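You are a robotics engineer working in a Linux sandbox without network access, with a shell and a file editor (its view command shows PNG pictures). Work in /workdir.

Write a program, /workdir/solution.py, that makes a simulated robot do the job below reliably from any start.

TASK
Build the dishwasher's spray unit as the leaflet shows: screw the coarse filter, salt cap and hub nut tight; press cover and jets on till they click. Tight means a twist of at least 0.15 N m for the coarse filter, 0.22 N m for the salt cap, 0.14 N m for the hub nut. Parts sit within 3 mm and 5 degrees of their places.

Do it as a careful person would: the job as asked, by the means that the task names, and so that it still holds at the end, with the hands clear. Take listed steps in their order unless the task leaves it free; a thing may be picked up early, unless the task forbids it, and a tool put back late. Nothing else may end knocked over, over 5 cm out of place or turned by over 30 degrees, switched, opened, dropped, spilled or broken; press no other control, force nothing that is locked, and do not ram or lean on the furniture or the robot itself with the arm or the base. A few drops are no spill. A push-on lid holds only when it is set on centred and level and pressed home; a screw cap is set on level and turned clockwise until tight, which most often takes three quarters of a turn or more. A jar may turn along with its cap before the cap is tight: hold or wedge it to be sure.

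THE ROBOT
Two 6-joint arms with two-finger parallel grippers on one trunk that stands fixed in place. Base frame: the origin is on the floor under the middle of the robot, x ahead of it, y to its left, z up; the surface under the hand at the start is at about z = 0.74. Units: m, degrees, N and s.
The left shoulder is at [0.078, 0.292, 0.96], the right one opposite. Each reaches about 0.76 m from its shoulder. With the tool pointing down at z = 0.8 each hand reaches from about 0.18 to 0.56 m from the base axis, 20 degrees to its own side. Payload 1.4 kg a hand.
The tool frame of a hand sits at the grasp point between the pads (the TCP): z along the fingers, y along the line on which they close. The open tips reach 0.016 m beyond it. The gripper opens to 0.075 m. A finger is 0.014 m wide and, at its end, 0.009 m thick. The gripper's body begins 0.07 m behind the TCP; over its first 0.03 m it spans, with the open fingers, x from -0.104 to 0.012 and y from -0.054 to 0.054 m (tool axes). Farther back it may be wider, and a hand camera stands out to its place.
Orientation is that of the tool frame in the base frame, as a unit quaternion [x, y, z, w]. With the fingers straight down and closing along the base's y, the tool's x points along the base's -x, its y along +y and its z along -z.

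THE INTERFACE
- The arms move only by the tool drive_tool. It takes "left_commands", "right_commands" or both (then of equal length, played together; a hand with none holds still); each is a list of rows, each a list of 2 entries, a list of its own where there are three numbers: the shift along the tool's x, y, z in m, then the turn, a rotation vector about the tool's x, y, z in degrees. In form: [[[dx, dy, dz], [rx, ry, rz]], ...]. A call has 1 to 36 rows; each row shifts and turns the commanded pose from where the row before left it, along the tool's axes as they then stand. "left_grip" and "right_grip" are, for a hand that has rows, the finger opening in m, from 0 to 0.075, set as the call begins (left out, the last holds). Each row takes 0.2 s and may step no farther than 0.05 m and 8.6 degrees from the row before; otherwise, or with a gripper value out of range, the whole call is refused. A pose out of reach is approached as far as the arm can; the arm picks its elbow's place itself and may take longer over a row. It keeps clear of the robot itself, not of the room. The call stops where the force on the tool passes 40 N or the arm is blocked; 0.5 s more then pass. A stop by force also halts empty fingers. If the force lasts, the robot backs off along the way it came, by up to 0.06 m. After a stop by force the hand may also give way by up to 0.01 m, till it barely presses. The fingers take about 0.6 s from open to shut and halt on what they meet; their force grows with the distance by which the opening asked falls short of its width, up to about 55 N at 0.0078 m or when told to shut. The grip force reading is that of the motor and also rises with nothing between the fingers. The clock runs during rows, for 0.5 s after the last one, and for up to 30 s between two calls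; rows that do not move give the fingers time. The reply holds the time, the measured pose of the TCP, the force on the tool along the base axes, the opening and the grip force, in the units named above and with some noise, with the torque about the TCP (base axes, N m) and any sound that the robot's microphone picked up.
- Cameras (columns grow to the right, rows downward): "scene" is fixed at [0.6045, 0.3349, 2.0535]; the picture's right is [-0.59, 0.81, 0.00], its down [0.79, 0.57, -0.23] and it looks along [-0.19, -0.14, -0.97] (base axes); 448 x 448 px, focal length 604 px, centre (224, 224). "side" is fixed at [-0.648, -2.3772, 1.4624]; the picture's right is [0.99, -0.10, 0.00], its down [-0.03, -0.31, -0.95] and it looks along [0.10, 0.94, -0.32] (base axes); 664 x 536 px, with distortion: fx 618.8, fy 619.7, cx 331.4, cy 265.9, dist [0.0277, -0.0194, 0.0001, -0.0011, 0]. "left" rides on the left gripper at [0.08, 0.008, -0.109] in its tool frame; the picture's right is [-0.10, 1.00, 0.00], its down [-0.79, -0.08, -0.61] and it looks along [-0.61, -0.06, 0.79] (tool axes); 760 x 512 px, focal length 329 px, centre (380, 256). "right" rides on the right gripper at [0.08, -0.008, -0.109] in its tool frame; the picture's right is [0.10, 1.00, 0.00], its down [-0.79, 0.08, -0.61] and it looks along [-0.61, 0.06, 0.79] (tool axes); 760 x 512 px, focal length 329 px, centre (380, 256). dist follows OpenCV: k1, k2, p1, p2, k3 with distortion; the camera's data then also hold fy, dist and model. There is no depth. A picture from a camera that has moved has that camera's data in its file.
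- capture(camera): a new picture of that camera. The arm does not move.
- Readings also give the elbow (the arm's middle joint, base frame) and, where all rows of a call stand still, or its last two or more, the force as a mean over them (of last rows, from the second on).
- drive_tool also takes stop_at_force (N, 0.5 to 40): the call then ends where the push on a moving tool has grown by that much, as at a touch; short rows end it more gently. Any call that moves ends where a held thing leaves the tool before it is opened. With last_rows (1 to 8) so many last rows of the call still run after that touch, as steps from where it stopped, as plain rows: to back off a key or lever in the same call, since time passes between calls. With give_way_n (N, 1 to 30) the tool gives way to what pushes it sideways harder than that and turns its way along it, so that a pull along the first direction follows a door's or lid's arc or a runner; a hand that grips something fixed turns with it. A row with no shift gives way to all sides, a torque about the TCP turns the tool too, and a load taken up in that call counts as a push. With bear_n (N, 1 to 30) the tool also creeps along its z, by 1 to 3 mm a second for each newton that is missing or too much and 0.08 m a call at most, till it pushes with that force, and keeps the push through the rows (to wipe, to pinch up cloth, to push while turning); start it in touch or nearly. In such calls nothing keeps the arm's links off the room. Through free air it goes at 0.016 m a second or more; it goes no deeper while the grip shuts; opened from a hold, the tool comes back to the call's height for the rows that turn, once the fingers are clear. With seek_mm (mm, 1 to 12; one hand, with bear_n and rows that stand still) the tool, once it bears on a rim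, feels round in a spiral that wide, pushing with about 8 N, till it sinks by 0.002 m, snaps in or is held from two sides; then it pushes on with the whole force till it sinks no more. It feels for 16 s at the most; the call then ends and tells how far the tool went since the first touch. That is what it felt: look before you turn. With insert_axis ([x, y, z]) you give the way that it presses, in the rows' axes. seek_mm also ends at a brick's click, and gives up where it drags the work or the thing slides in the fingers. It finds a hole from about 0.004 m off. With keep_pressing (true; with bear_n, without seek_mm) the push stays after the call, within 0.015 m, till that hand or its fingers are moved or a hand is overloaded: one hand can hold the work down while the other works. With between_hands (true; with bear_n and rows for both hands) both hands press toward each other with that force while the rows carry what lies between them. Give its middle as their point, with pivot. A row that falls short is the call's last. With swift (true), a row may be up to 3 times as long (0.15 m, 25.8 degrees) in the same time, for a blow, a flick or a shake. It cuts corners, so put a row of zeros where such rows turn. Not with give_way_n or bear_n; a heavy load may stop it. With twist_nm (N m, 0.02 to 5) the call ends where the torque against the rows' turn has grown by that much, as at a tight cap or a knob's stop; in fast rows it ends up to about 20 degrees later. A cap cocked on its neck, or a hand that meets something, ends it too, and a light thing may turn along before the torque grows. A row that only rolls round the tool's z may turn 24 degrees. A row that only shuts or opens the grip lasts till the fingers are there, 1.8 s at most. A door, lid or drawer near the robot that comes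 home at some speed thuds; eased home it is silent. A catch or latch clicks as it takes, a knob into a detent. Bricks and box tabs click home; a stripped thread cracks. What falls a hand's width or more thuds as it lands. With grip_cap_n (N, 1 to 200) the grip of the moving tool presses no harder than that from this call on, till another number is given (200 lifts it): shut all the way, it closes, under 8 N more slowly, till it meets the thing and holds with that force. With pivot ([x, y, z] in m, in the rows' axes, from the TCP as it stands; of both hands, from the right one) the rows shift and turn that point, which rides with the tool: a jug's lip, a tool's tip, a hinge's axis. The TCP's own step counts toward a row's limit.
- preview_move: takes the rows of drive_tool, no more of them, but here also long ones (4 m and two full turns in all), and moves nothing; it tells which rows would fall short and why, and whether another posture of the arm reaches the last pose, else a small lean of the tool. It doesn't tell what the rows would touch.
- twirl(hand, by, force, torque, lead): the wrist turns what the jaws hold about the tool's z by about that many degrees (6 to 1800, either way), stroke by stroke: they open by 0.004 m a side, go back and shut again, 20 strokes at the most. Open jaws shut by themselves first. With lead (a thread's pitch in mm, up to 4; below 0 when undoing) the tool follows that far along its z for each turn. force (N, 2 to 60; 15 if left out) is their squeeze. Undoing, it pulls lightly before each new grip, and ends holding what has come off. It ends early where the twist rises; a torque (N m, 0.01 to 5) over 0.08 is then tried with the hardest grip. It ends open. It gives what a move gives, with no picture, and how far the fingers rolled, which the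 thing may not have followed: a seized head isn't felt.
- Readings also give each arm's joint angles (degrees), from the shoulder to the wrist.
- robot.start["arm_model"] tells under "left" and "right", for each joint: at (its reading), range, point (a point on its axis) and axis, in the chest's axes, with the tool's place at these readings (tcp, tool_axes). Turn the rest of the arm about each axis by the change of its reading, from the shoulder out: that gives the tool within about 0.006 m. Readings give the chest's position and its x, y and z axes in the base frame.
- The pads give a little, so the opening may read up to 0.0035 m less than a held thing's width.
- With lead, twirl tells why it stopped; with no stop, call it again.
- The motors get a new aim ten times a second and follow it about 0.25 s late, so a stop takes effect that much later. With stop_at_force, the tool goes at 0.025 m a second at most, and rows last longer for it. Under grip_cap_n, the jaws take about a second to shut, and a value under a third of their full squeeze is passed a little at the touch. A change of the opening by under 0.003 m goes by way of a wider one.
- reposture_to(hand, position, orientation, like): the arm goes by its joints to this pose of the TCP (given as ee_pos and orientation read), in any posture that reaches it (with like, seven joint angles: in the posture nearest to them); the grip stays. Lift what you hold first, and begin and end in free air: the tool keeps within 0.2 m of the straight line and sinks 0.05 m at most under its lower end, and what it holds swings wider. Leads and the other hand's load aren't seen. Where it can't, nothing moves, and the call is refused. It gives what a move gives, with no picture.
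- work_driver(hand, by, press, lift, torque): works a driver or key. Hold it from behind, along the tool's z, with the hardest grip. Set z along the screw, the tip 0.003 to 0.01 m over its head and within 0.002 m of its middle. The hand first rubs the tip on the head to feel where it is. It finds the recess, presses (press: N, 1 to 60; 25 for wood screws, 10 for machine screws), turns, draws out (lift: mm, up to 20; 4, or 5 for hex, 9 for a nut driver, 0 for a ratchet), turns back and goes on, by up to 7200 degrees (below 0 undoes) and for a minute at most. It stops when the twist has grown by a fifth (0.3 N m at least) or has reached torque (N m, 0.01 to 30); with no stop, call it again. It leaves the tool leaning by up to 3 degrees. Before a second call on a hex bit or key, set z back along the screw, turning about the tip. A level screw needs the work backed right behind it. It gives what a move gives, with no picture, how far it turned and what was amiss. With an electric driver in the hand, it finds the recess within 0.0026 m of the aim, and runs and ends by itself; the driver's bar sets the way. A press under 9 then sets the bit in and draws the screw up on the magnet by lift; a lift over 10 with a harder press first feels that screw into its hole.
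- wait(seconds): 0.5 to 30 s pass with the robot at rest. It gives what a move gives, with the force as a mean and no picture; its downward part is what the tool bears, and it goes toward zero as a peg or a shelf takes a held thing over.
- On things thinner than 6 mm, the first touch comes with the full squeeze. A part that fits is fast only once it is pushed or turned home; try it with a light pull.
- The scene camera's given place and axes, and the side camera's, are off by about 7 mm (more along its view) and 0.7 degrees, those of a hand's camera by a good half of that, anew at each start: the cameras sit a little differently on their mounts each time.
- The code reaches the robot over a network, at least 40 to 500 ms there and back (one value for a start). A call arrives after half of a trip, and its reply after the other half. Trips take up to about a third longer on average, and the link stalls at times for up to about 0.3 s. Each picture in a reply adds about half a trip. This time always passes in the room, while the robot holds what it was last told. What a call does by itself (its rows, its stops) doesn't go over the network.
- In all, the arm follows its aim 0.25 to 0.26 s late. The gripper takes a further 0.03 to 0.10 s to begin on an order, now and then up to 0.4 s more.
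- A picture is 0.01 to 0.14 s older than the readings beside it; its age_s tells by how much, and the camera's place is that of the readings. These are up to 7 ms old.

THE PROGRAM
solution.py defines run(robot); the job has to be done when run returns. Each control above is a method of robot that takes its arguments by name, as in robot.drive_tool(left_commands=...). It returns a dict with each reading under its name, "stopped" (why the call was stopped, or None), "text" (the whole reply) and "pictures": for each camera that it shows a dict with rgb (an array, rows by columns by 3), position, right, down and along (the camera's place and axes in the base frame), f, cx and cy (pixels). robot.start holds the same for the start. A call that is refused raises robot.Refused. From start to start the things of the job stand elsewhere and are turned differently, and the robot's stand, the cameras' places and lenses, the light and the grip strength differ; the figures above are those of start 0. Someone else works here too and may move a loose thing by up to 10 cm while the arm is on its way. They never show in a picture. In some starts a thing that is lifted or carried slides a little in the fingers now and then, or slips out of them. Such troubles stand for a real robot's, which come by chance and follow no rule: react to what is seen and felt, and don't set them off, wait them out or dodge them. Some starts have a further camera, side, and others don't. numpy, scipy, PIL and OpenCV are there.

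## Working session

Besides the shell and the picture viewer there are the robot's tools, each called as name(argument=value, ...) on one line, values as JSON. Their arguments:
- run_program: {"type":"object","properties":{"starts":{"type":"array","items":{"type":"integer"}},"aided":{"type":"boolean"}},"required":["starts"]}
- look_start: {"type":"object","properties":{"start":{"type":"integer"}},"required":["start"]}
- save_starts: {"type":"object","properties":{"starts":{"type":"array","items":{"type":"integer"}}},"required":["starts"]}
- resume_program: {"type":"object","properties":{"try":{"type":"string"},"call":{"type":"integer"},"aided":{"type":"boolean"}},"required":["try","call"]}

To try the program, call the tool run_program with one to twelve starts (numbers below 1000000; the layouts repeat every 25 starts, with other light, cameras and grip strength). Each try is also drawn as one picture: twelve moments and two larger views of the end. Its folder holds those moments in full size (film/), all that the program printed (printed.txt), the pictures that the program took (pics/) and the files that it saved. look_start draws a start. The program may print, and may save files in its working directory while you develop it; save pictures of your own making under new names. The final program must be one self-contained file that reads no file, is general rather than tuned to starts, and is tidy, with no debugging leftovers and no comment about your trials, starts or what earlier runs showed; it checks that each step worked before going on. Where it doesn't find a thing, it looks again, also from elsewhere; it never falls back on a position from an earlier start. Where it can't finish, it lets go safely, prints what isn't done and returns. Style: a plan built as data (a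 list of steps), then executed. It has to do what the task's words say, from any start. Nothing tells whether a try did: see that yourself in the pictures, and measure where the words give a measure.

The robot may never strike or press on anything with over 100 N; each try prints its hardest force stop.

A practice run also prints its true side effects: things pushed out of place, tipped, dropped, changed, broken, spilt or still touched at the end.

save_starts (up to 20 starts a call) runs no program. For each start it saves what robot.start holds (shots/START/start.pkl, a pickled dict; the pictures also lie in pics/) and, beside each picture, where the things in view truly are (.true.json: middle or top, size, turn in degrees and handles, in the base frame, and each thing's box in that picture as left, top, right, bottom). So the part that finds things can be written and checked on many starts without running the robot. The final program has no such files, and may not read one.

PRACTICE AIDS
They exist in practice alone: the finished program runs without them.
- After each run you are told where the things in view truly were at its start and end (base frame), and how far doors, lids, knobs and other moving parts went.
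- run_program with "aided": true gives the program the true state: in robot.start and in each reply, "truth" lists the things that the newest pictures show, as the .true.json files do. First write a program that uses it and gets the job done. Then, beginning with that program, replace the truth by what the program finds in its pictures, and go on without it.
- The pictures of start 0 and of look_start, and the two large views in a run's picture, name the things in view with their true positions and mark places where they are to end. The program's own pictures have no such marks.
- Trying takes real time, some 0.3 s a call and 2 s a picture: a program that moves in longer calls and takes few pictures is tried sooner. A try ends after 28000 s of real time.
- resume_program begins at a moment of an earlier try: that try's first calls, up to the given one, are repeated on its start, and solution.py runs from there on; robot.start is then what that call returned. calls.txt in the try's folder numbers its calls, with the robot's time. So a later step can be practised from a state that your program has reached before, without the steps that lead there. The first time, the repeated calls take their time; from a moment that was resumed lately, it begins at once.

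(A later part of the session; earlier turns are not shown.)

```bash
cd /workdir; cat src/geom.py src/shape.py src/models.py src/parts.py
```

```text
import re
from dataclasses import dataclass, replace
from functools import cached_property, lru_cache
from itertools import product

import cv2
import numpy as np
from scipy.optimize import least_squares
from scipy.spatial.transform import Rotation

# ---------------------------------------------------------------- poses (4 x 4 matrices)

X, Y, Z = np.eye(3)


def unit(v):
    return v / (np.linalg.norm(v, axis=-1, keepdims=True) + 1e-12)


def dot(a, b):
    return np.sum(a * b, -1)


def rot(vector):
    """The rotation matrices of rotation vectors in radians."""
    return Rotation.from_rotvec(np.array(vector, float).reshape(-1, 3)).as_matrix().reshape(np.shape(vector) + (3,))


def turn(axis, degrees):
    return rot(axis * np.radians(degrees)[..., None])


def rotvec(matrix):
    return Rotation.from_matrix(matrix).as_rotvec()


def turned(rotation, vector):
    return (rotation @ np.asarray(vector, float)[..., None])[..., 0]


def angle_about(axis, a, b):
    """The degrees by which a has to turn about the axis to point like b."""
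    return np.degrees(np.arctan2(dot(axis, np.cross(a, b)), dot(a, b) - dot(a, axis) * dot(b, axis)))


def pose(position=(0, 0, 0), rotation=np.eye(3)):
    T = np.zeros(np.broadcast_shapes(np.shape(position)[:-1], rotation.shape[:-2]) + (4, 4))
    T[..., :3, :3], T[..., :3, 3], T[..., 3, 3] = rotation, position, 1
    return T


def inverse(T):
    back = np.swapaxes(T[..., :3, :3], -1, -2)
    return pose(-turned(back, T[..., :3, 3]), back)


def apply(T, points):
    """The points as a pose carries them; for many poses, all of the points for each."""
    return np.asarray(points) @ np.swapaxes(T[..., :3, :3], -1, -2) + (T[:3, 3] if T.ndim == 2 else T[:, None, :3, 3])


def nudged(T, step):
    """T shifted by step[:3] and turned about its own origin by step[3:], along the outer axes."""
    return pose(T[..., :3, 3] + step[..., :3], rot(step[..., 3:]) @ T[..., :3, :3])


def difference(A, B):
    """The step that nudges B into A."""
    return np.concatenate([A[..., :3, 3] - B[..., :3, 3], rotvec(A[..., :3, :3] @ np.swapaxes(B[..., :3, :3], -1, -2))], -1)


def shifted(T, shift):
    return pose(T[..., :3, 3] + shift, T[..., :3, :3])


def heading(T):
    return np.degrees(np.arctan2(T[1, 0], T[0, 0]))


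def wrap(degrees, period=360.0):
    return (degrees + period / 2) % period - period / 2


# ---------------------------------------------------------------- shapes of things

# A cue weighs lightness, red against green and yellow against blue so that a thing stands out from its ground.
ANY, LIGHT, DARK, GREY = (0, 0, 0), (1, 0, 0), (-1, 0, 0), (0, -0.5, -2)


class Shape:
    """A thing as a camera sees it: points along its edges, and solids that hide what lies behind.

    An edge point has a tangent, the normals of its two faces, the radius of its rounding and a cue. It
    counts where it is part of the outline or, if it is a crease, wherever one of its faces is seen.
    """

    def __init__(self, boxes=(), tubes=()):
        self.edges = np.zeros((0, 17))
        self.boxes, self.tubes = [np.array(box) for box in boxes], list(tubes)

    @cached_property
    def bounds(self):
        corners = np.vstack(self.boxes + [[(x - r, y - r, low), (x + r, y + r, high)] for x, y, _, r, low, high in self.tubes] + [self.edges[:, :3]])
        return np.array([corners.min(0), corners.max(0)])

    def edge(self, points, tangent, one, other, bevel=0.0, cue=ANY, crease=False):
        rows = np.zeros((len(points), 17))
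        rows[:, 0:3] = points - bevel * (np.asarray(one) + other)
        rows[:, 3:6], rows[:, 6:9], rows[:, 9:12], rows[:, 12:] = tangent, one, other, (bevel, crease, *cue)
        self.edges = np.vstack([self.edges, rows])

    def circle(self, centre, radius, face=1, hole=False, count=48, **look):
        """The upper (face 1) or lower (face -1) rim of an upright cylinder or hole."""
        angles = (np.arange(count) + 0.5) * 2 * np.pi / count
        out = np.c_[np.cos(angles), np.sin(angles), np.zeros(count)]
        self.edge(centre + radius * out, np.cross(Z, out), face * Z, -out if hole else out, **look)

    def line(self, start, end, one, other, count=20, **look):
        start, end = np.array(start), np.array(end)
        self.edge(start + np.linspace(0.06, 0.94, count)[:, None] * (end - start), unit(end - start), one, other, **look)

    def cylinder(self, radius, low, high, xy=(0, 0), bore=0.0, bevel=0.0005, cue=ANY, count=48, foot=True):
        self.circle((*xy, high), radius, count=count, bevel=bevel, cue=cue)
        if foot:
            self.circle((*xy, low), radius, face=-1, count=count, bevel=bevel, cue=cue)
        heights = np.linspace(low, high, 3 + min(10, int(count * (high - low) / (6 * radius))))[1:-1]
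        for side in (1, -1):
            self.edge([(*xy, z) for z in heights], side * Z, np.zeros(3), np.zeros(3), bevel=radius, cue=cue)
        self.tubes.append((*xy, bore, radius, low, high))
        return self

    def block(self, low, high, count=10, **look):
        corners = np.array([low, high])
        for a, b, c in ((0, 1, 2), (1, 2, 0), (2, 0, 1)):
            for i, j in ((0, 0), (0, 1), (1, 0), (1, 1)):
                ends = corners.copy()
                ends[:, b], ends[:, c] = corners[i, b], corners[j, c]
                self.line(*ends, (2 * i - 1) * np.eye(3)[b], (2 * j - 1) * np.eye(3)[c],
                          count=int(count * np.ptp(ends[:, a]) / np.ptp(corners, axis=0).max() + 0.5), **look)
        self.boxes.append(corners)

    def outline(self, eye):
        """The edge points as they lie for an eye there, the way out of the thing at each, and which of them show."""
        core, tangent, one, other = np.hsplit(self.edges[:, :12], 4)
        bevel = self.edges[:, 12:13]
        ray = core - eye
        across = ray - np.sum(ray * tangent, 1, keepdims=True) * tangent
        out = unit(np.cross(tangent, ray))
        flank = ~one.any(1)
        fronts = (np.sum(one * ray, 1) < 0).astype(int) + (np.sum(other * ray, 1) < 0)
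        creased = (fronts == 2) & (self.edges[:, 13] > 0)
        out *= np.where(flank | (np.sum(out * np.where(creased[:, None], other, one + other), 1) > 0), 1, -1)[:, None]
        sine = np.clip(bevel / (np.linalg.norm(across, axis=1, keepdims=True) + 1e-9), 0, 0.99)
        lean = np.where(creased[:, None], unit(one + other), out * np.sqrt(1 - sine ** 2) - unit(across) * sine)
        return core + bevel * lean, out, flank | (fronts == 1) | creased

    def hides(self, eye, points, margin=0.0):
        """Which of the points the thing's solids hide from the eye."""
        ray = points - eye
        ray = np.where(np.abs(ray) < 1e-9, 1e-9, ray)
        hidden = np.zeros(len(points), bool)
        for low, high in self.boxes:
            a, b = (low - margin - eye) / ray, (high + margin - eye) / ray
            hidden |= np.maximum(np.minimum(a, b).max(1), 0) < np.minimum(np.maximum(a, b).min(1), 1)
        for x, y, bore, radius, low, high in self.tubes:
            a, b = (low - margin - eye[2]) / ray[:, 2], (high + margin - eye[2]) / ray[:, 2]
            enter, leave = np.maximum(np.minimum(a, b), 0), np.minimum(np.maximum(a, b), 1)
            offset, flat = eye[:2] - (x, y), ray[:, :2]
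            nearest = np.clip(-(flat @ offset) / np.sum(flat * flat, 1), enter, leave)
            near, first, last = (np.linalg.norm(offset + t[:, None] * flat, axis=1) for t in (nearest, enter, leave))
            hidden |= (enter < leave) & (near < radius + margin) & (np.maximum(first, last) > bore - margin)
        return hidden

    def distance(self, points):
        """How far each point lies outside the thing's solids."""
        points, nearest = np.ascontiguousarray(points.T), np.inf
        for low, high in self.boxes:
            beyond = np.maximum(low[:, None] - points, points - high[:, None])
            nearest = np.minimum(nearest, np.sqrt(np.sum(np.maximum(beyond, 0) ** 2, 0)) + np.minimum(beyond.max(0), 0))
        for x, y, _, radius, low, high in self.tubes:
            side = np.sqrt((points[0] - x) ** 2 + (points[1] - y) ** 2) - radius
            end = np.maximum(low - points[2], points[2] - high)
            outside = np.sqrt(np.maximum(side, 0) ** 2 + np.maximum(end, 0) ** 2)
            nearest = np.minimum(nearest, outside + np.minimum(np.maximum(side, end), 0))
        return nearest


# The tub's frame stands on the bench under the post, with y toward the sump. Each part's frame is under its middle.
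BENCH = 0.74
NECK, SUMP, DRAIN = (0, -0.078), (0, 0.095), (-0.036, 0.040)
BELLY, FLOOR, DECK, RIM, NECK_TOP, SHOULDER, POST_TOP = 0.020, 0.056, 0.075, 0.0815, 0.0935, 0.098, 0.132
PEGS = (0.130, 0.072)


def tub_shape():
    shape, side, near, step, far = Shape(), 0.075, -0.110, -0.050, 0.150
    for s in (1, -1):
        shape.line((s * side, near, DECK), (s * side, step - 0.003, DECK), Z, s * X, 12, cue=DARK)
        shape.line((s * side, step, RIM), (s * side, far, RIM), Z, s * X, 36, cue=DARK, bevel=0.0027)
        shape.line((s * side, near, BELLY), (s * side, near, DECK), -Y, s * X, 6, cue=DARK)
        shape.boxes.append(np.sort([(s * 0.0735, step, BELLY), (s * 0.067, far - 0.0015, RIM - 0.0015)], axis=0))
    shape.line((-side, near, DECK), (side, near, DECK), Z, -Y, 28, cue=DARK)
    shape.line((-side, far, RIM), (side, far, RIM), Z, Y, 28, cue=DARK, bevel=0.0027)
    shape.boxes += [np.array(box) for box in (
        ((-side, near, BELLY), (side, step, DECK)), ((-side, step, BELLY), (side, far, FLOOR)),
        ((-0.0735, step, BELLY), (0.0735, step + 0.008, RIM - 0.0015)),
        ((-0.0735, far - 0.008, BELLY), (0.0735, far - 0.0015, RIM - 0.0015)))]
    shape.cylinder(0.0201, DECK, NECK_TOP, NECK, bevel=0.0017, cue=LIGHT, foot=False)
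    shape.circle((*NECK, NECK_TOP), 0.016, hole=True, crease=True, cue=LIGHT)
    shape.cylinder(0.014, FLOOR, SHOULDER, bevel=0.0015, cue=LIGHT, foot=False, count=32)
    shape.cylinder(0.009, SHOULDER - 0.003, POST_TOP, bevel=0.0007, cue=LIGHT, foot=False, count=32)
    shape.circle((*SUMP, FLOOR), 0.0284, hole=True, crease=True, cue=LIGHT)
    shape.circle((*DRAIN, FLOOR), 0.0095, hole=True, crease=True, cue=LIGHT, count=24)
    return shape


# One finger's outline as its own camera sees it, in the tool's frame with the fingers shut.
FINGER = np.array([(-44.0, 1.65, -28), (-7.8, -0.2, 15), (4.7, 0.1, 16.3), (5.6, 2.6, 16), (5.7, 7.3, -11.3), (6.4, 22.8, -50)]) / 1000


def finger_corners(width, side):
    return (FINGER + (0, width / 2, 0)) * (1, side, 1)


def fingers_shape(width):
    shape = Shape()
    for side in (1, -1):
        corners = finger_corners(width, side)
        for start, end, count in zip(corners, corners[1:], (13, 4, 1, 8, 12)):
            points = start + np.arange(1, count + 1)[:, None] / (count + 2 if count > 12 else count + 1) * (end - start)
            shape.edge(points, side * unit(end - start), np.zeros(3), np.zeros(3), cue=DARK)
    return shape


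def hand_spheres(width):
    """Rows of centre and radius that fill the fingers, the gripper's body, the camera and the wrist."""
    finger = [(x, r, z, r) for z, r, xs in (
        (10.5, 4.5, (-7, -2.5, 2.5)), (3, 4.7, (-17, -7, 2.3)), (-6, 5.5, (-29, -14, 1.5)),
        (-17, 8, (-41, -21, -1)), (-30, 10.5, (-57, -39, -21, -3)), (-46, 12, (-75, -52, -28, -5))) for x in xs]
    edge = [(2.5, y, z, 4) for y, z in ((12, -23), (15.5, -36), (18.5, -47), (21, -58))]
    finger = np.array(finger + edge) + (0, 500 * width, 0, 0)
    body = [(x, y, -74, 17) for x in np.linspace(-91, -1, 5) for y in np.linspace(-41, 41, 4)]
    behind = [(82, -10, -104, 20), (82, 10, -104, 20), (84, 0, -126, 24), (40, 0, -125, 24), (-44, 0, -135, 64), (-44, 0, -195, 60), (-44, 0, -255, 60)]
    return np.vstack([finger, finger * (1, -1, 1, 1), body, behind]) / 1000


TUB = tub_shape()
# What else stands around the tub: its feet and hose, the wall, the next kit, and the leaflet, which leans away.
FIXTURES = Shape(
    boxes=[((-0.101, -0.102, 0), (0.101, -0.076, 0.007)), ((-0.101, 0.114, 0), (-0.05, 0.141, 0.007)), ((0.05, 0.114, 0), (0.101, 0.141, 0.007)),
           ((0.07, 0.083, 0.022), (0.101, 0.107, 0.048)), ((-0.5, 0.415, 0), (0.6, 0.5, 1)), ((0.008, -0.495, 0), (0.108, -0.425, 0.08)),
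           ((-0.2, -0.9, 0), (0.3, -0.475, 0.08)), ((0.125, -0.5, 0), (0.225, -0.43, 0.02))],
    tubes=[(-0.05, -0.41, 0, 0.021, 0, 0.05)])
LEAFLET = Shape(boxes=[((0, -0.22, -0.05), (0.3, 0.27, 0.33))]), pose((0.280, 0, 0), turn(Y, 34.0))
BENCH_EDGE = -0.131   # along x
AREA = (-0.19, -0.46), (0.30, 0.40)
# The robot's trunk in its base frame: a slab, a mast and the feet of both arms.
TRUNK = Shape(boxes=[((-0.08, -0.43, 0.795), (0.1665, 0.43, 0.865))], tubes=[(x, y, 0, 0.055, 0.86, 1.2) for x, y in ((0, 0), (0.06, 0.3), (0.06, -0.3))])


# ---------------------------------------------------------------- the parts

RED, ORANGE, YELLOW, GREEN, BLUE = (0, 1, 0), (0, 0.5, 0.5), (0, 0, 0.9), (0, -1, 0), (0, -0.3, -0.8)
STEEL = (0.35, -0.4, -1.8)


def knob_shape(radius, height, bevel, cue):
    return Shape().cylinder(radius, 0, height, bevel=bevel, cue=cue)


def ring_shape(radius, bore, height, cue):
    shape = Shape().cylinder(radius, 0, height, bore=bore, cue=cue)
    shape.circle((0, 0, height), bore, hole=True, cue=cue)
    shape.circle((0, 0, 0), bore, hole=True, face=-1, cue=cue)
    return shape


CUP, CUP_BORE = "fine filter", 0.0247   # it is open at both ends


def fine_filter_shape():
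    shape = Shape().cylinder(0.0282, 0.052, 0.0657, bore=CUP_BORE, bevel=0.0001, cue=BLUE, count=64)
    shape.circle((0, 0, 0.0657), CUP_BORE, hole=True, cue=BLUE)
    shape.circle((0, 0, 0), 0.0282, face=-1, cue=BLUE)
    shape.tubes.append((0, 0, 0.024, 0.0275, 0, 0.052))
    return shape


def coarse_filter_shape():
    shape = Shape().cylinder(0.0281, 0.040, 0.045, cue=STEEL, count=64).cylinder(0.0224, 0, 0.040, count=32)
    shape.circle((0, 0, 0.045), 0.0181, hole=True, crease=True, cue=LIGHT, count=32)
    shape.block((-0.0246, -0.006, 0.045), (0.0246, 0.006, 0.0557), count=16, bevel=0.0012)
    return shape


PLATE_HOLES, PLATE_HANDLE = ((-0.0452, 0.0292), (0.0502, 0.0152)), np.array([(-0.0072, -0.0424, 0.003), (0.031, -0.0292, 0.0187)])


def plate_shape():
    shape = Shape()
    shape.block((-0.0932, -0.0682, 0), (0.0932, 0.0682, 0.003), count=40, cue=GREY)
    shape.boxes.clear()
    for x, radius in PLATE_HOLES:
        shape.circle((x, 0, 0.003), radius, hole=True, crease=True, cue=STEEL)
    shape.block(*PLATE_HANDLE, count=10, bevel=0.001)
    shape.boxes.append(np.array([(-0.093, -0.068, 0), (0.093, 0.068, 0.002)]))
    return shape


BLADE = ((0.022, 0.0503, 0.140), (0.0186, 0.0208, 0.0126))
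BLADE_TOP, HUB_TOP, PEG_TOP = 0.013, 0.016, 0.018


def spray_arm_shape():
    shape = Shape().cylinder(0.023, 0, HUB_TOP, bore=0.0094, bevel=0.002)
    shape.circle((0, 0, HUB_TOP), 0.0094, hole=True, crease=True, cue=LIGHT, count=32)
    for end in (1, -1):
        for peg in PEGS:
            shape.cylinder(0.00385, BLADE_TOP, PEG_TOP, (end * peg, 0), bevel=0.0003, cue=DARK, count=12)
        for side, (height, face) in product((1, -1), ((BLADE_TOP, Z), (0.003, -Z))):
            corners = np.c_[np.transpose(BLADE) * (end, side), [height] * 3]
            for a, b, count in zip(corners, corners[1:], (5, 18)):
                shape.line(a, b, face, unit(np.cross(b - a, Z)) * -end * side, count, bevel=0.001)
        shape.line((end * 0.1492, -0.004, BLADE_TOP), (end * 0.1492, 0.004, BLADE_TOP), Z, end * X, 3, bevel=0.001)
    shape.boxes += [np.array([(-x, -y, 0.003), (x, y, BLADE_TOP - 0.001)]) for x, y in ((0.148, 0.011), (0.105, 0.015), (0.075, 0.018))]
    return shape


REST_TOP = 0.014


def rest_shape():
    shape = Shape()
    shape.block((-0.062, -0.032, 0), (0.062, 0.032, 0.004), count=24, cue=STEEL)
    shape.boxes.append(np.array([(-0.059, -0.009, 0), (0.059, 0.009, REST_TOP)]))
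    return shape


@dataclass(frozen=True)
class Grip:
    """The fingers close on this width, over a point of the part and with their tips at a height above its foot."""
    width: float
    height: float
    yaws: tuple = ()      # of the tool against the part; none if any will do
    xy: tuple = (0, 0)
    mounts: bool = True   # False if it only serves to fetch the part
    roll: float = 0       # by which the fingers' line slopes till the part has lined up with them

    @property
    def opening(self):
        return self.width + max(0.007, 0.18 * self.width)


@dataclass(frozen=True)
class Kind:
    name: str
    shape: Shape
    paint: tuple      # red against green, yellow against blue, and the tolerance, as shares of the brightness
    face: float       # the height of what is seen from above
    grips: tuple      # the plainest first
    period: int = 0   # the turn after which the part looks the same; 0 if it is round

    @cached_property
    def radius(self):
        return np.hypot(*self.shape.outline(100 * Z)[0][:, :2].T).max()

    @cached_property
    def fetch_grips(self):
        """All grips; for a round part also one with the pads' front edges, and those with one finger higher than the other."""
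        plain = self.grips[-1]
        grips = list(self.grips) + ([] if plain.yaws else [replace(plain, xy=(0.003, 0))])
        for roll in () if plain.yaws else (7, -7, 15, -15, 23, -23):
            sine = abs(np.sin(np.radians(roll)))
            low, high = 0.001 + (plain.opening / 2 + 0.004) * sine, self.face - 0.0045 - plain.width / 2 * sine
            if low <= high:
                grips.append(replace(plain, height=float(np.clip(plain.height, low, high)), roll=roll))
        return grips

    @cached_property
    def spheres(self):
        """Rows of centre and radius that roughly fill the part."""
        step = min(0.008, self.radius / 2)
        across = np.arange(-int(self.radius / step), int(self.radius / step) + 1)[::1 if self.radius < 0.02 else 2] * step
        grid = np.stack(np.meshgrid(across, across, np.arange(step, 0.07, 2 * step)), -1).reshape(-1, 3)
        grid = grid[self.shape.distance(grid) < step * 0.9]
        return np.c_[grid, np.full(len(grid), step)]


WHITE_PAINT, STEEL_PAINT, ORANGE_PAINT, BLUE_PAINT = (-0.004, -0.009, 0.07), (-0.012, -0.026, 0.036), (0.22, 0.24, 0.1), (-0.10, -0.26, 0.1)
ACROSS, ALONG = (0, 180), (90, 270, 70, 110, 250, 290)
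BLADE_GRIPS = tuple(grip for end in (1, -1) for grip in (
    Grip(0.0077, BLADE_TOP + 0.0005, ALONG, (end * PEGS[1], 0), False), Grip(0.0275, 0.003, ACROSS, (end * 0.13, 0), False)))
KINDS = {kind.name: kind for kind in (
    Kind("mesh plate", plate_shape(), STEEL_PAINT, 0.003, (Grip(0.012, 0.005, ACROSS, (0.010, -0.036)), Grip(0.038, 0.005, (90, 270), (0.012, -0.036))), 360),
    Kind("spray arm", spray_arm_shape(), STEEL_PAINT, BLADE_TOP, (Grip(0.046, 0.004, ACROSS), *BLADE_GRIPS), 180),
    Kind("washer rest", rest_shape(), (-0.038, -0.003, 0.036), 0.004, (), 180),
    Kind("fine filter", fine_filter_shape(), BLUE_PAINT, 0.066, (Grip(0.056, 0.057),)),
    Kind("coarse filter", coarse_filter_shape(), STEEL_PAINT, 0.046, (Grip(0.012, 0.0475, ACROSS), Grip(0.056, 0.034, mounts=False)), 180),
    Kind("salt cap", knob_shape(0.026, 0.020, 0.0024, GREEN), (-0.26, 0.03, 0.1), 0.020, (Grip(0.052, 0.005),)),
    Kind("salt seal", ring_shape(0.026, 0.021, 0.005, ORANGE), ORANGE_PAINT, 0.005, (Grip(0.052, 0.0005),)),
    Kind("bearing washer", ring_shape(0.017, 0.010, 0.006, YELLOW), (0.065, 0.28, 0.09), 0.006, (Grip(0.034, 0.0005),)),
    Kind("hub nut", knob_shape(0.0165, 0.018, 0.0024, BLUE), BLUE_PAINT, 0.018, (Grip(0.033, 0.004),)),
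    Kind("pump cover", knob_shape(0.016, 0.016, 0.0018, ANY), WHITE_PAINT, 0.016, (Grip(0.032, 0.004),)),
    Kind("drain valve", knob_shape(0.009, 0.022, 0.002, RED), (0.37, 0.21, 0.08), 0.022, (Grip(0.018, 0.014),)),
    Kind("orange jet", knob_shape(0.008, 0.016, 0.0018, ORANGE), ORANGE_PAINT, 0.016, (Grip(0.016, 0.004),)),
    Kind("white jet", knob_shape(0.008, 0.013, 0.0015, ANY), WHITE_PAINT, 0.013, (Grip(0.016, 0.003),)))}
```

```bash
cd /workdir; cat src/vision.py src/world.py
```

```text
# ---------------------------------------------------------------- pictures

OPPONENT = np.float32([(1 / 3, 1 / 3, 1 / 3), (1, -1, 0), (0.5, 0.5, -1)])


def spread(shift, degrees):
    """A covariance for a pose: shift in mm and turn in degrees, each as one number or one for each axis."""
    return np.diag(np.r_[np.ones(3) * shift / 1000, np.radians(np.ones(3) * degrees)] ** 2 + 1e-12)


def reframed(covariance, rotation):
    both = np.kron(np.eye(2), rotation)
    return both @ covariance @ both.T


def sample(image, pixels):
    flat = pixels.astype(np.float32).reshape(len(pixels), -1, 2)
    return cv2.remap(image, flat, None, cv2.INTER_LINEAR, borderMode=cv2.BORDER_REPLICATE).reshape(pixels.shape[:-1] + image.shape[2:])


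def contrast(step, cue):
    """How well colour steps (inside minus outside) agree with the cues; with no cue, any step counts."""
    return np.where(cue.any(-1), np.sum(step * cue, -1), np.linalg.norm(step * (1, 1.3, 1.3), axis=-1))


def hidden(eye, points, things, margin=0.001):
    """Which points lie behind the things, given as pairs of shape and pose."""
    behind = np.zeros(len(points), bool)
    for shape, at in things:
        behind |= shape.hides(apply(inverse(at), eye), apply(inverse(at), points), margin)
    return behind


@dataclass
class Fit:
    pose: np.ndarray
    information: np.ndarray = None
    share: float = 0.0
    count: int = 0

    def good(self, share=0.6, count=12):
        return self.share >= share and self.count >= count


class Picture:
    """A hand camera's picture, white-balanced on the grey fingers, with that camera's pose and the pixels that they leave free."""

    def __init__(self, shot, camera, mount, width):
        self.f, self.centre, self.camera = shot["f"], np.array([shot["cx"], shot["cy"]]) - 0.5, mount
        hand = np.zeros(shot["rgb"].shape[:2], np.uint8)
        for side in (1, -1):
            beyond = np.array([(0.006, 0.026, -0.060), (0.006, 0.026, -0.085), (-0.06, 0.002, -0.085), (-0.06, 0.002, -0.04)])
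            corners = np.vstack([finger_corners(width, side), (beyond + (0, width / 2, 0)) * (1, side, 1)])
            cv2.fillPoly(hand, [np.int32(self.project(corners) + 0.5)], 1)
        grey = np.median(shot["rgb"][:380][hand[:380] > 0], 0) + 1
        self.rgb = shot["rgb"].astype(np.float32) * np.float32(grey.mean() / grey)
        self.colour = self.rgb @ OPPONENT.T
        rail = self.project([(0.006, -0.07, -0.058), (0.006, 0.07, -0.058), (0.006, 0.07, -0.1), (0.006, -0.07, -0.1)])
        cv2.fillPoly(hand, [np.int32(rail)], 1)
        self.free = cv2.dilate(hand, np.ones((7, 7), np.uint8)) == 0
        self.free[:2] = self.free[430:] = self.free[:, :2] = self.free[:, -2:] = False
        self.camera = camera

    def project(self, points):
        local = apply(inverse(self.camera), points)
        return local[..., :2] / np.maximum(local[..., 2:], 0.005) * self.f + self.centre

    def shows(self, pixels):
        whole = np.clip(pixels + 0.5, 0, np.array(self.free.shape[::-1]) - 1).astype(int)
        return self.free[whole[..., 1], whole[..., 0]]

    def screens(self, shape, at, others):
        """Those of the other things that may stand between the camera and this one."""
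        def cone(shape, at):
            ray = apply(at, shape.bounds.mean(0)) - self.camera[:3, 3]
            sine = np.linalg.norm(np.ptp(shape.bounds, axis=0)) / 2 / np.linalg.norm(ray)
            return unit(ray), np.arcsin(sine) if sine < 1 else np.pi
        ray, half = cone(shape, at)
        return [other for other in others if np.arccos(min(1, cone(*other)[0] @ ray)) < half + cone(*other)[1] + 0.05]

    def edges(self, shape, at, others=(), masked=True):
        """The shape's edge points that should show: their indices, places, pixels and outward normals in the picture."""
        eye = apply(inverse(at), self.camera[:3, 3])
        local, out, seen = shape.outline(eye)
        seen &= ~shape.hides(eye, local + 0.0008 * out + 0.002 * unit(eye - local))
        points = apply(at, local)
        pixels = self.project(points)
        if masked:
            seen &= self.shows(pixels)
        seen[seen] = ~hidden(self.camera[:3, 3], points[seen], others)
        index = np.flatnonzero(seen)
        along = unit(self.project(apply(at, local[index] + 1e-4 * shape.edges[index, 3:6])) - pixels[index])
        normals = along[:, ::-1] * (-1, 1)
        outward = self.project(apply(at, local[index] + 1e-4 * out[index])) - pixels[index]
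        return index, points[index], pixels[index], normals * np.sign(np.sum(normals * outward, 1, keepdims=True))

    def probe(self, pixels, normals, offsets):
        """The colours across each edge point at these offsets, averaged a little along the edge."""
        along = normals[:, ::-1] * (-1, 1)
        line = pixels[:, None] + offsets[:, None] * normals[:, None]
        return sum(sample(self.colour, line + step * along[:, None]) for step in (-1.2, 0, 1.2)) / 3

    def sweep(self, shape, at, reach, others=(), masked=True):
        """Slides the shape's outline over the picture, up to reach pixels: the best score and its shift."""
        index, _, pixels, normals = self.edges(shape, at, others, masked)
        if len(index) < 8:
            return 0.0, np.zeros(2)
        keep = slice(None, None, 1 + len(index) // 110)
        pixels, normals, cues = pixels[keep], normals[keep], shape.edges[index[keep], 14:]
        steps = np.linspace(-reach, reach, 2 * min(15, int(reach / 1.5 + 0.99)) + 1)
        shifts = np.stack(np.meshgrid(steps, steps), -1).reshape(-1, 2)
        gap = max(1.8, reach / 15)
        moved = pixels[:, None] + shifts
        step = sample(self.colour, moved - gap * normals[:, None]) - sample(self.colour, moved + gap * normals[:, None])
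        strength = np.maximum(contrast(step, cues[:, None]), 0)
        score = np.mean(strength / (strength + 25) * (self.shows(moved) if masked else 1), 0)
        best = np.argmax(score * (1 - 0.1 * np.sum(shifts ** 2, 1) / max(reach, 1) ** 2))
        return score[best], shifts[best]

    def fit(self, shape, start, covariance, others=(), reach=0.0, masked=True, guess=None):
        """The pose near start (known to within covariance) at which the shape's edges lie on the picture's."""
        at, stiffness, bias = start if guess is None else guess, np.linalg.inv(covariance), 0.0
        prior = np.block([[stiffness, np.zeros((6, 1))], [np.zeros((1, 6)), 1 / 0.25 ** 2]])
        others = self.screens(shape, at, others)
        shift = self.sweep(shape, at, reach, others, masked)[1] if reach else np.zeros(2)
        for span in (7, 5, 4, 3, 2.5, 2, 2) if reach else (4, 3, 2.5, 2, 2):
            index, points, pixels, normals = self.edges(shape, at, others, masked)
            if len(index) < 6:
                return Fit(start)
            offsets = np.arange(-span - 1.5, span + 1.6, 0.5)
            colours = self.probe(pixels + shift, normals, offsets)
            strength = contrast(colours[:, :-4] - colours[:, 4:], shape.edges[index, None, 14:])
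            before, middle, after = strength[:, :-2], strength[:, 1:-1], strength[:, 2:]
            peaks = np.where((middle >= before) & (middle > after), np.maximum(middle, 0), 0)
            best = np.arange(len(index)), np.argmax(np.sqrt(peaks) * np.exp(-(offsets[3:-3] / span) ** 2), 1)
            fine = 0.25 * (before[best] - after[best]) / (before[best] - 2 * middle[best] + after[best] - 1e-6)
            gaps = offsets[3:-3][best[1]] + np.clip(fine, -0.25, 0.25) + normals @ shift - bias
            clear = np.clip((peaks[best] - 4) / 16, 0, 1)

            local = apply(inverse(self.camera), points)
            slope = np.c_[normals, -np.sum(normals * local[:, :2], 1) / local[:, 2]] * self.f / local[:, 2:] @ self.camera[:3, :3].T
            jacobian = np.c_[slope, np.cross(points - at[:3, 3], slope), np.ones(len(index))]
            misses, error = gaps - normals @ shift, np.r_[difference(at, start), bias]
            for _ in range(3):
                weights = clear / (1 + (misses / (0.35 * span)) ** 2) ** 2 / 0.7 ** 2
                normal = jacobian.T @ (weights[:, None] * jacobian)
                step = np.linalg.solve(normal + prior, jacobian.T @ (weights * gaps) - prior @ error)
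                misses = gaps - jacobian @ step
            at, bias, shift = nudged(at, step[:6]), bias + step[6], np.zeros(2)
        hits = (np.abs(misses) < 1.0) & (clear > 0.15)
        information = normal[:6, :6] - np.outer(normal[:6, 6], normal[:6, 6]) / (normal[6, 6] + prior[6, 6])
        return Fit(at, information, hits.mean(), int(hits.sum()))

    def plan(self, height, low, high, cell, others=(), steep=0.45):
        """This picture's colours as seen from straight above on a level plane, where they are valid, and their places."""
        xs, ys = (np.arange(a, b, cell) for a, b in zip(low, high))
        points = np.stack([*np.meshgrid(xs, ys, indexing="ij"), np.full((len(xs), len(ys)), height)], -1)
        pixels = self.project(points)
        valid = self.shows(pixels) & (unit(self.camera[:3, 3] - points)[..., 2] > steep)
        valid[valid] = ~hidden(self.camera[:3, 3], points[valid], others)
        return sample(cv2.blur(self.colour, (2, 2)), pixels + 0.5), valid, points


def ring_mean(image, valid, inner, outer, cell):
    """The mean of a plan view over a ring around each cell, and the share of that ring that is valid."""
    size = int(outer / cell + 1)
    radius = np.hypot(*np.mgrid[-size:size + 1, -size:size + 1]) * cell
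    kernel = np.float32(np.clip((outer - radius) / cell + 0.5, 0, 1) * (np.clip((radius - inner) / cell + 0.5, 0, 1) if inner else 1))
    total, share = (cv2.filter2D(np.float32(a), -1, kernel / kernel.sum(), borderType=cv2.BORDER_CONSTANT) for a in (image * valid, valid))
    return total / np.maximum(share, 0.05), share


def peaks_of(score, least, apart, most):
    """The cells of the highest peaks of a score, apart cells from each other."""
    score, found = score.copy(), []
    while len(found) < most and score.max() > least:
        i, j = np.unravel_index(np.argmax(score), score.shape)
        found.append((i, j))
        score[max(0, i - apart):i + apart + 1, max(0, j - apart):j + apart + 1] = least
    return found


def find_tub(picture):
    """Looks for the salt neck, a light ring with dark inside and around it, and turns the tub's outline about it."""
    cell, fits = 0.002, []
    colour, valid, points = picture.plan(NECK_TOP, (-0.3, -0.7), (0.4, 0.7), cell)
    light = np.log(colour[..., 0] + 10)
    (inside, _), (ring, seen), (around, _) = (ring_mean(light, valid, *band, cell) for band in ((0, 0.012), (0.016, 0.020), (0.025, 0.031)))
    for i, j in peaks_of((ring - np.maximum(inside, around)) * (seen > 0.6), 0.12, 10, 3):
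        starts = [pose(points[i, j] - turn(Z, angle) @ (*NECK, NECK_TOP), turn(Z, angle)) for angle in range(-80, 81, 4)]
        scores = np.array([[picture.sweep(TUB, at, 9)[0] * len(picture.edges(TUB, at)[0]) ** 0.5] for at in starts])
        for k, _ in peaks_of(scores, 0, 1, 3):
            fit = picture.fit(TUB, starts[k], spread(10, 3), reach=10)
            fits.append(picture.fit(TUB, starts[k], spread(10, 3), reach=4, guess=fit.pose))
            if fits[-1].good(0.86, 150):
                return fits[-1]
    return Fit(pose())


def find_fingers(picture, width, depths):
    """Where the tool lies in a picture whose camera stands at its supposed mount."""
    shape, view = fingers_shape(width), picture.camera[:3, 2]
    starts = sorted((pose(depth * view) for depth in depths), key=lambda at: -picture.sweep(shape, at, 30, masked=False)[0])
    fits = [picture.fit(shape, pose(), spread(4, 0.3), reach=30, masked=False, guess=start) for start in starts[:3]]
    fits = [picture.fit(shape, pose(), spread(4, 0.3), reach=4, masked=False, guess=fit.pose) for fit in fits]
    return max(fits, key=lambda fit: fit.count)


def likeness(colour, paint):
    """From 0 to 1, how well the colours of a plan view match a paint. White must also outshine its surroundings."""
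    light = colour[..., 0]
    match = np.clip(1.6 - np.linalg.norm(colour[..., 1:] / (3 * light[..., None] + 10) - paint[:2], axis=-1) / paint[2], 0, 1)
    if paint is WHITE_PAINT:
        match *= np.clip(5 * light / (cv2.medianBlur(np.uint8(np.minimum(light, 255)), 35) + 1.0) - 5.1, 0, 1)
    return match


@lru_cache(maxsize=None)
def stencil(kind, angle, cell):
    """A filter that weighs a part's top view against a band around it."""
    size = int(kind.radius / cell) + 6
    grid = np.stack([*np.mgrid[-size:size + 1, -size:size + 1] * cell, np.zeros((2 * size + 1,) * 2)], -1)
    inside = np.uint8(kind.shape.hides(100 * Z, grid.reshape(-1, 3) @ turn(Z, angle)).reshape(grid.shape[:2]))
    away = cv2.distanceTransform(1 - inside, cv2.DIST_L2, 3)
    band = (away > 1.5) & (away < 5)
    return np.float32(inside / inside.sum() - band / band.sum())


def candidates(picture, kind, level, area, others):
    """The poses within an area, standing at that level, at which the picture has a patch of a part's colour and form."""
    cell = 0.002 if kind.radius < 0.05 else 0.004
    colour, valid, points = picture.plan(level + kind.face, *area, cell, others)
    match = np.float32((likeness(colour, kind.paint) - 0.5) * valid)
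    angles = np.arange(0, kind.period or 1, 5 if kind.radius > 0.12 else 10)
    scores = np.array([cv2.filter2D(match, -1, stencil(kind, angle, cell), borderType=cv2.BORDER_CONSTANT) for angle in angles])
    for i, j in peaks_of(scores.max(0), 0.33, int(kind.radius / cell), 4):
        starts = [pose(points[i, j] - kind.face * Z, turn(Z, angle)) for angle in angles[scores[:, i, j] > 0.9 * scores[:, i, j].max()]]
        near = picture.screens(kind.shape, starts[0], others)
        yield max(starts, key=lambda at: picture.sweep(kind.shape, at, 4, near)[0]) if kind.period else starts[0]


def painted(picture, kind, at, others):
    """Whether a part's visible top has its colour; a white one must be lighter than the ground on all sides."""
    reach = np.ones(2) * max(kind.radius, 0.036)
    colour, valid, points = picture.plan(at[2, 3] + kind.face, at[:2, 3] - reach, at[:2, 3] + reach, 0.002, others, 0.2)
    match, colour, points = likeness(colour, kind.paint)[valid], colour[valid], apply(inverse(at), points[valid]) * (1, 1, 0)
    top = kind.shape.hides(100 * Z, points, -0.001)
    if not top.any() or match[top].mean() < 0.5:
        return False
    if kind.paint is WHITE_PAINT:
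        band, sector = np.abs(np.hypot(*points.T[:2]) - kind.radius - 0.005) < 0.003, angle_about(Z, X, points) // 45
        return all(np.median(colour[band & (sector == k), 0]) < 0.93 * np.median(colour[top, 0]) for k in np.unique(sector[band]))
    return True


# ---------------------------------------------------------------- what stands where

@dataclass(eq=False)
class Part:
    kind: Kind
    pose: np.ndarray = None   # in the tub's frame; None while it is not known
    loose: bool = True        # False once it is in a hand or mounted
    shunned: tuple = ()       # poses of the tool in which taking it has failed


class Scene:
    """The parts' places as the pictures so far have shown them."""

    def __init__(self, trunk):
        self.fixed = [(TUB, pose()), (FIXTURES, pose()), LEAFLET, (TRUNK, trunk)]
        self.parts = [Part(kind) for kind in KINDS.values() for _ in range(2 if "jet" in kind.name else 1)]
        self.rest = self.named("washer rest")[0]

    def named(self, name):
        return [part for part in self.parts if part.kind.name == name]

    def things(self, *but):
        return self.fixed + [(part.kind.shape, part.pose) for part in self.parts if part.pose is not None and part not in but]

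    def level(self, kind, at):
        """The height at which a part would stand there: on the bench, or for a ring on the rest's bar."""
        if kind.face > 0.007 or kind.period:
            return 0.0
        return REST_TOP * (self.rest.pose is None or np.all(np.abs(apply(inverse(self.rest.pose), at[:3, 3])[:2]) < (0.062, 0.014)))

    def recognise(self, picture, part, at, flattest=0.5):
        """The part's pose if the picture shows it at about that one, and whether the place was in plain view."""
        kind, others = part.kind, picture.screens(part.kind.shape, at, self.things(part))
        whole = len(picture.edges(kind.shape, at, masked=False)[0])
        shown = len(picture.edges(kind.shape, at, others)[0]) / max(whole, 1)
        steep = unit(picture.camera[:3, 3] - at[:3, 3])[2]
        if shown < 0.55 or steep < flattest:
            return None, False
        doubt = spread((8, 8, 1.5 * (kind.radius > 0.05)), (0, 0, 8 * bool(kind.period)))
        fit = picture.fit(kind.shape, at, doubt, others, reach=9)
        if kind.period:
            fit = picture.fit(kind.shape, at, doubt, others, reach=3, guess=fit.pose)
        if fit.good(0.64, 0.45 * whole) and (painted(picture, kind, fit.pose, others) or part.pose is not None and fit.share > 0.82):
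            return fit.pose, True
        return None, shown > 0.8 and steep > 0.6

    def free(self, part, at):
        """Whether the part could stand there without being inside a fixture or a larger thing."""
        core, smaller = apply(at, part.kind.spheres[:, :3]), [p for p in self.parts[self.parts.index(part):] if p.kind is not part.kind]
        return all(np.mean(shape.distance(apply(inverse(there), core)) < 0) < 0.25 for shape, there in self.things(part, *smaller))

    def update(self, picture):
        """Follows the loose parts that a picture shows and searches it for missing ones. Returns those it saw."""
        seen = []
        for part in (part for part in self.parts if part.loose):
            found = None
            if part.pose is not None:
                part.pose[2, 3] = self.level(part.kind, part.pose)
                found, plain = self.recognise(picture, part, part.pose)
                if plain or not self.free(part, part.pose):
                    part.pose = found
            if part.pose is None:
                part.pose = found = self.search(picture, part)
            if found is not None:
                seen.append(part)
        return seen

    def search(self, picture, part):
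        for level in {self.level(part.kind, self.rest.pose), 0.0} if self.rest.pose is not None else {self.level(part.kind, pose())}:
            for at in candidates(picture, part.kind, level, AREA, self.fixed[:1]):
                if self.level(part.kind, at) == level and self.free(part, at):
                    found = self.recognise(picture, part, at)[0]
                    if found is not None and self.free(part, found):
                        return found
        return None
```

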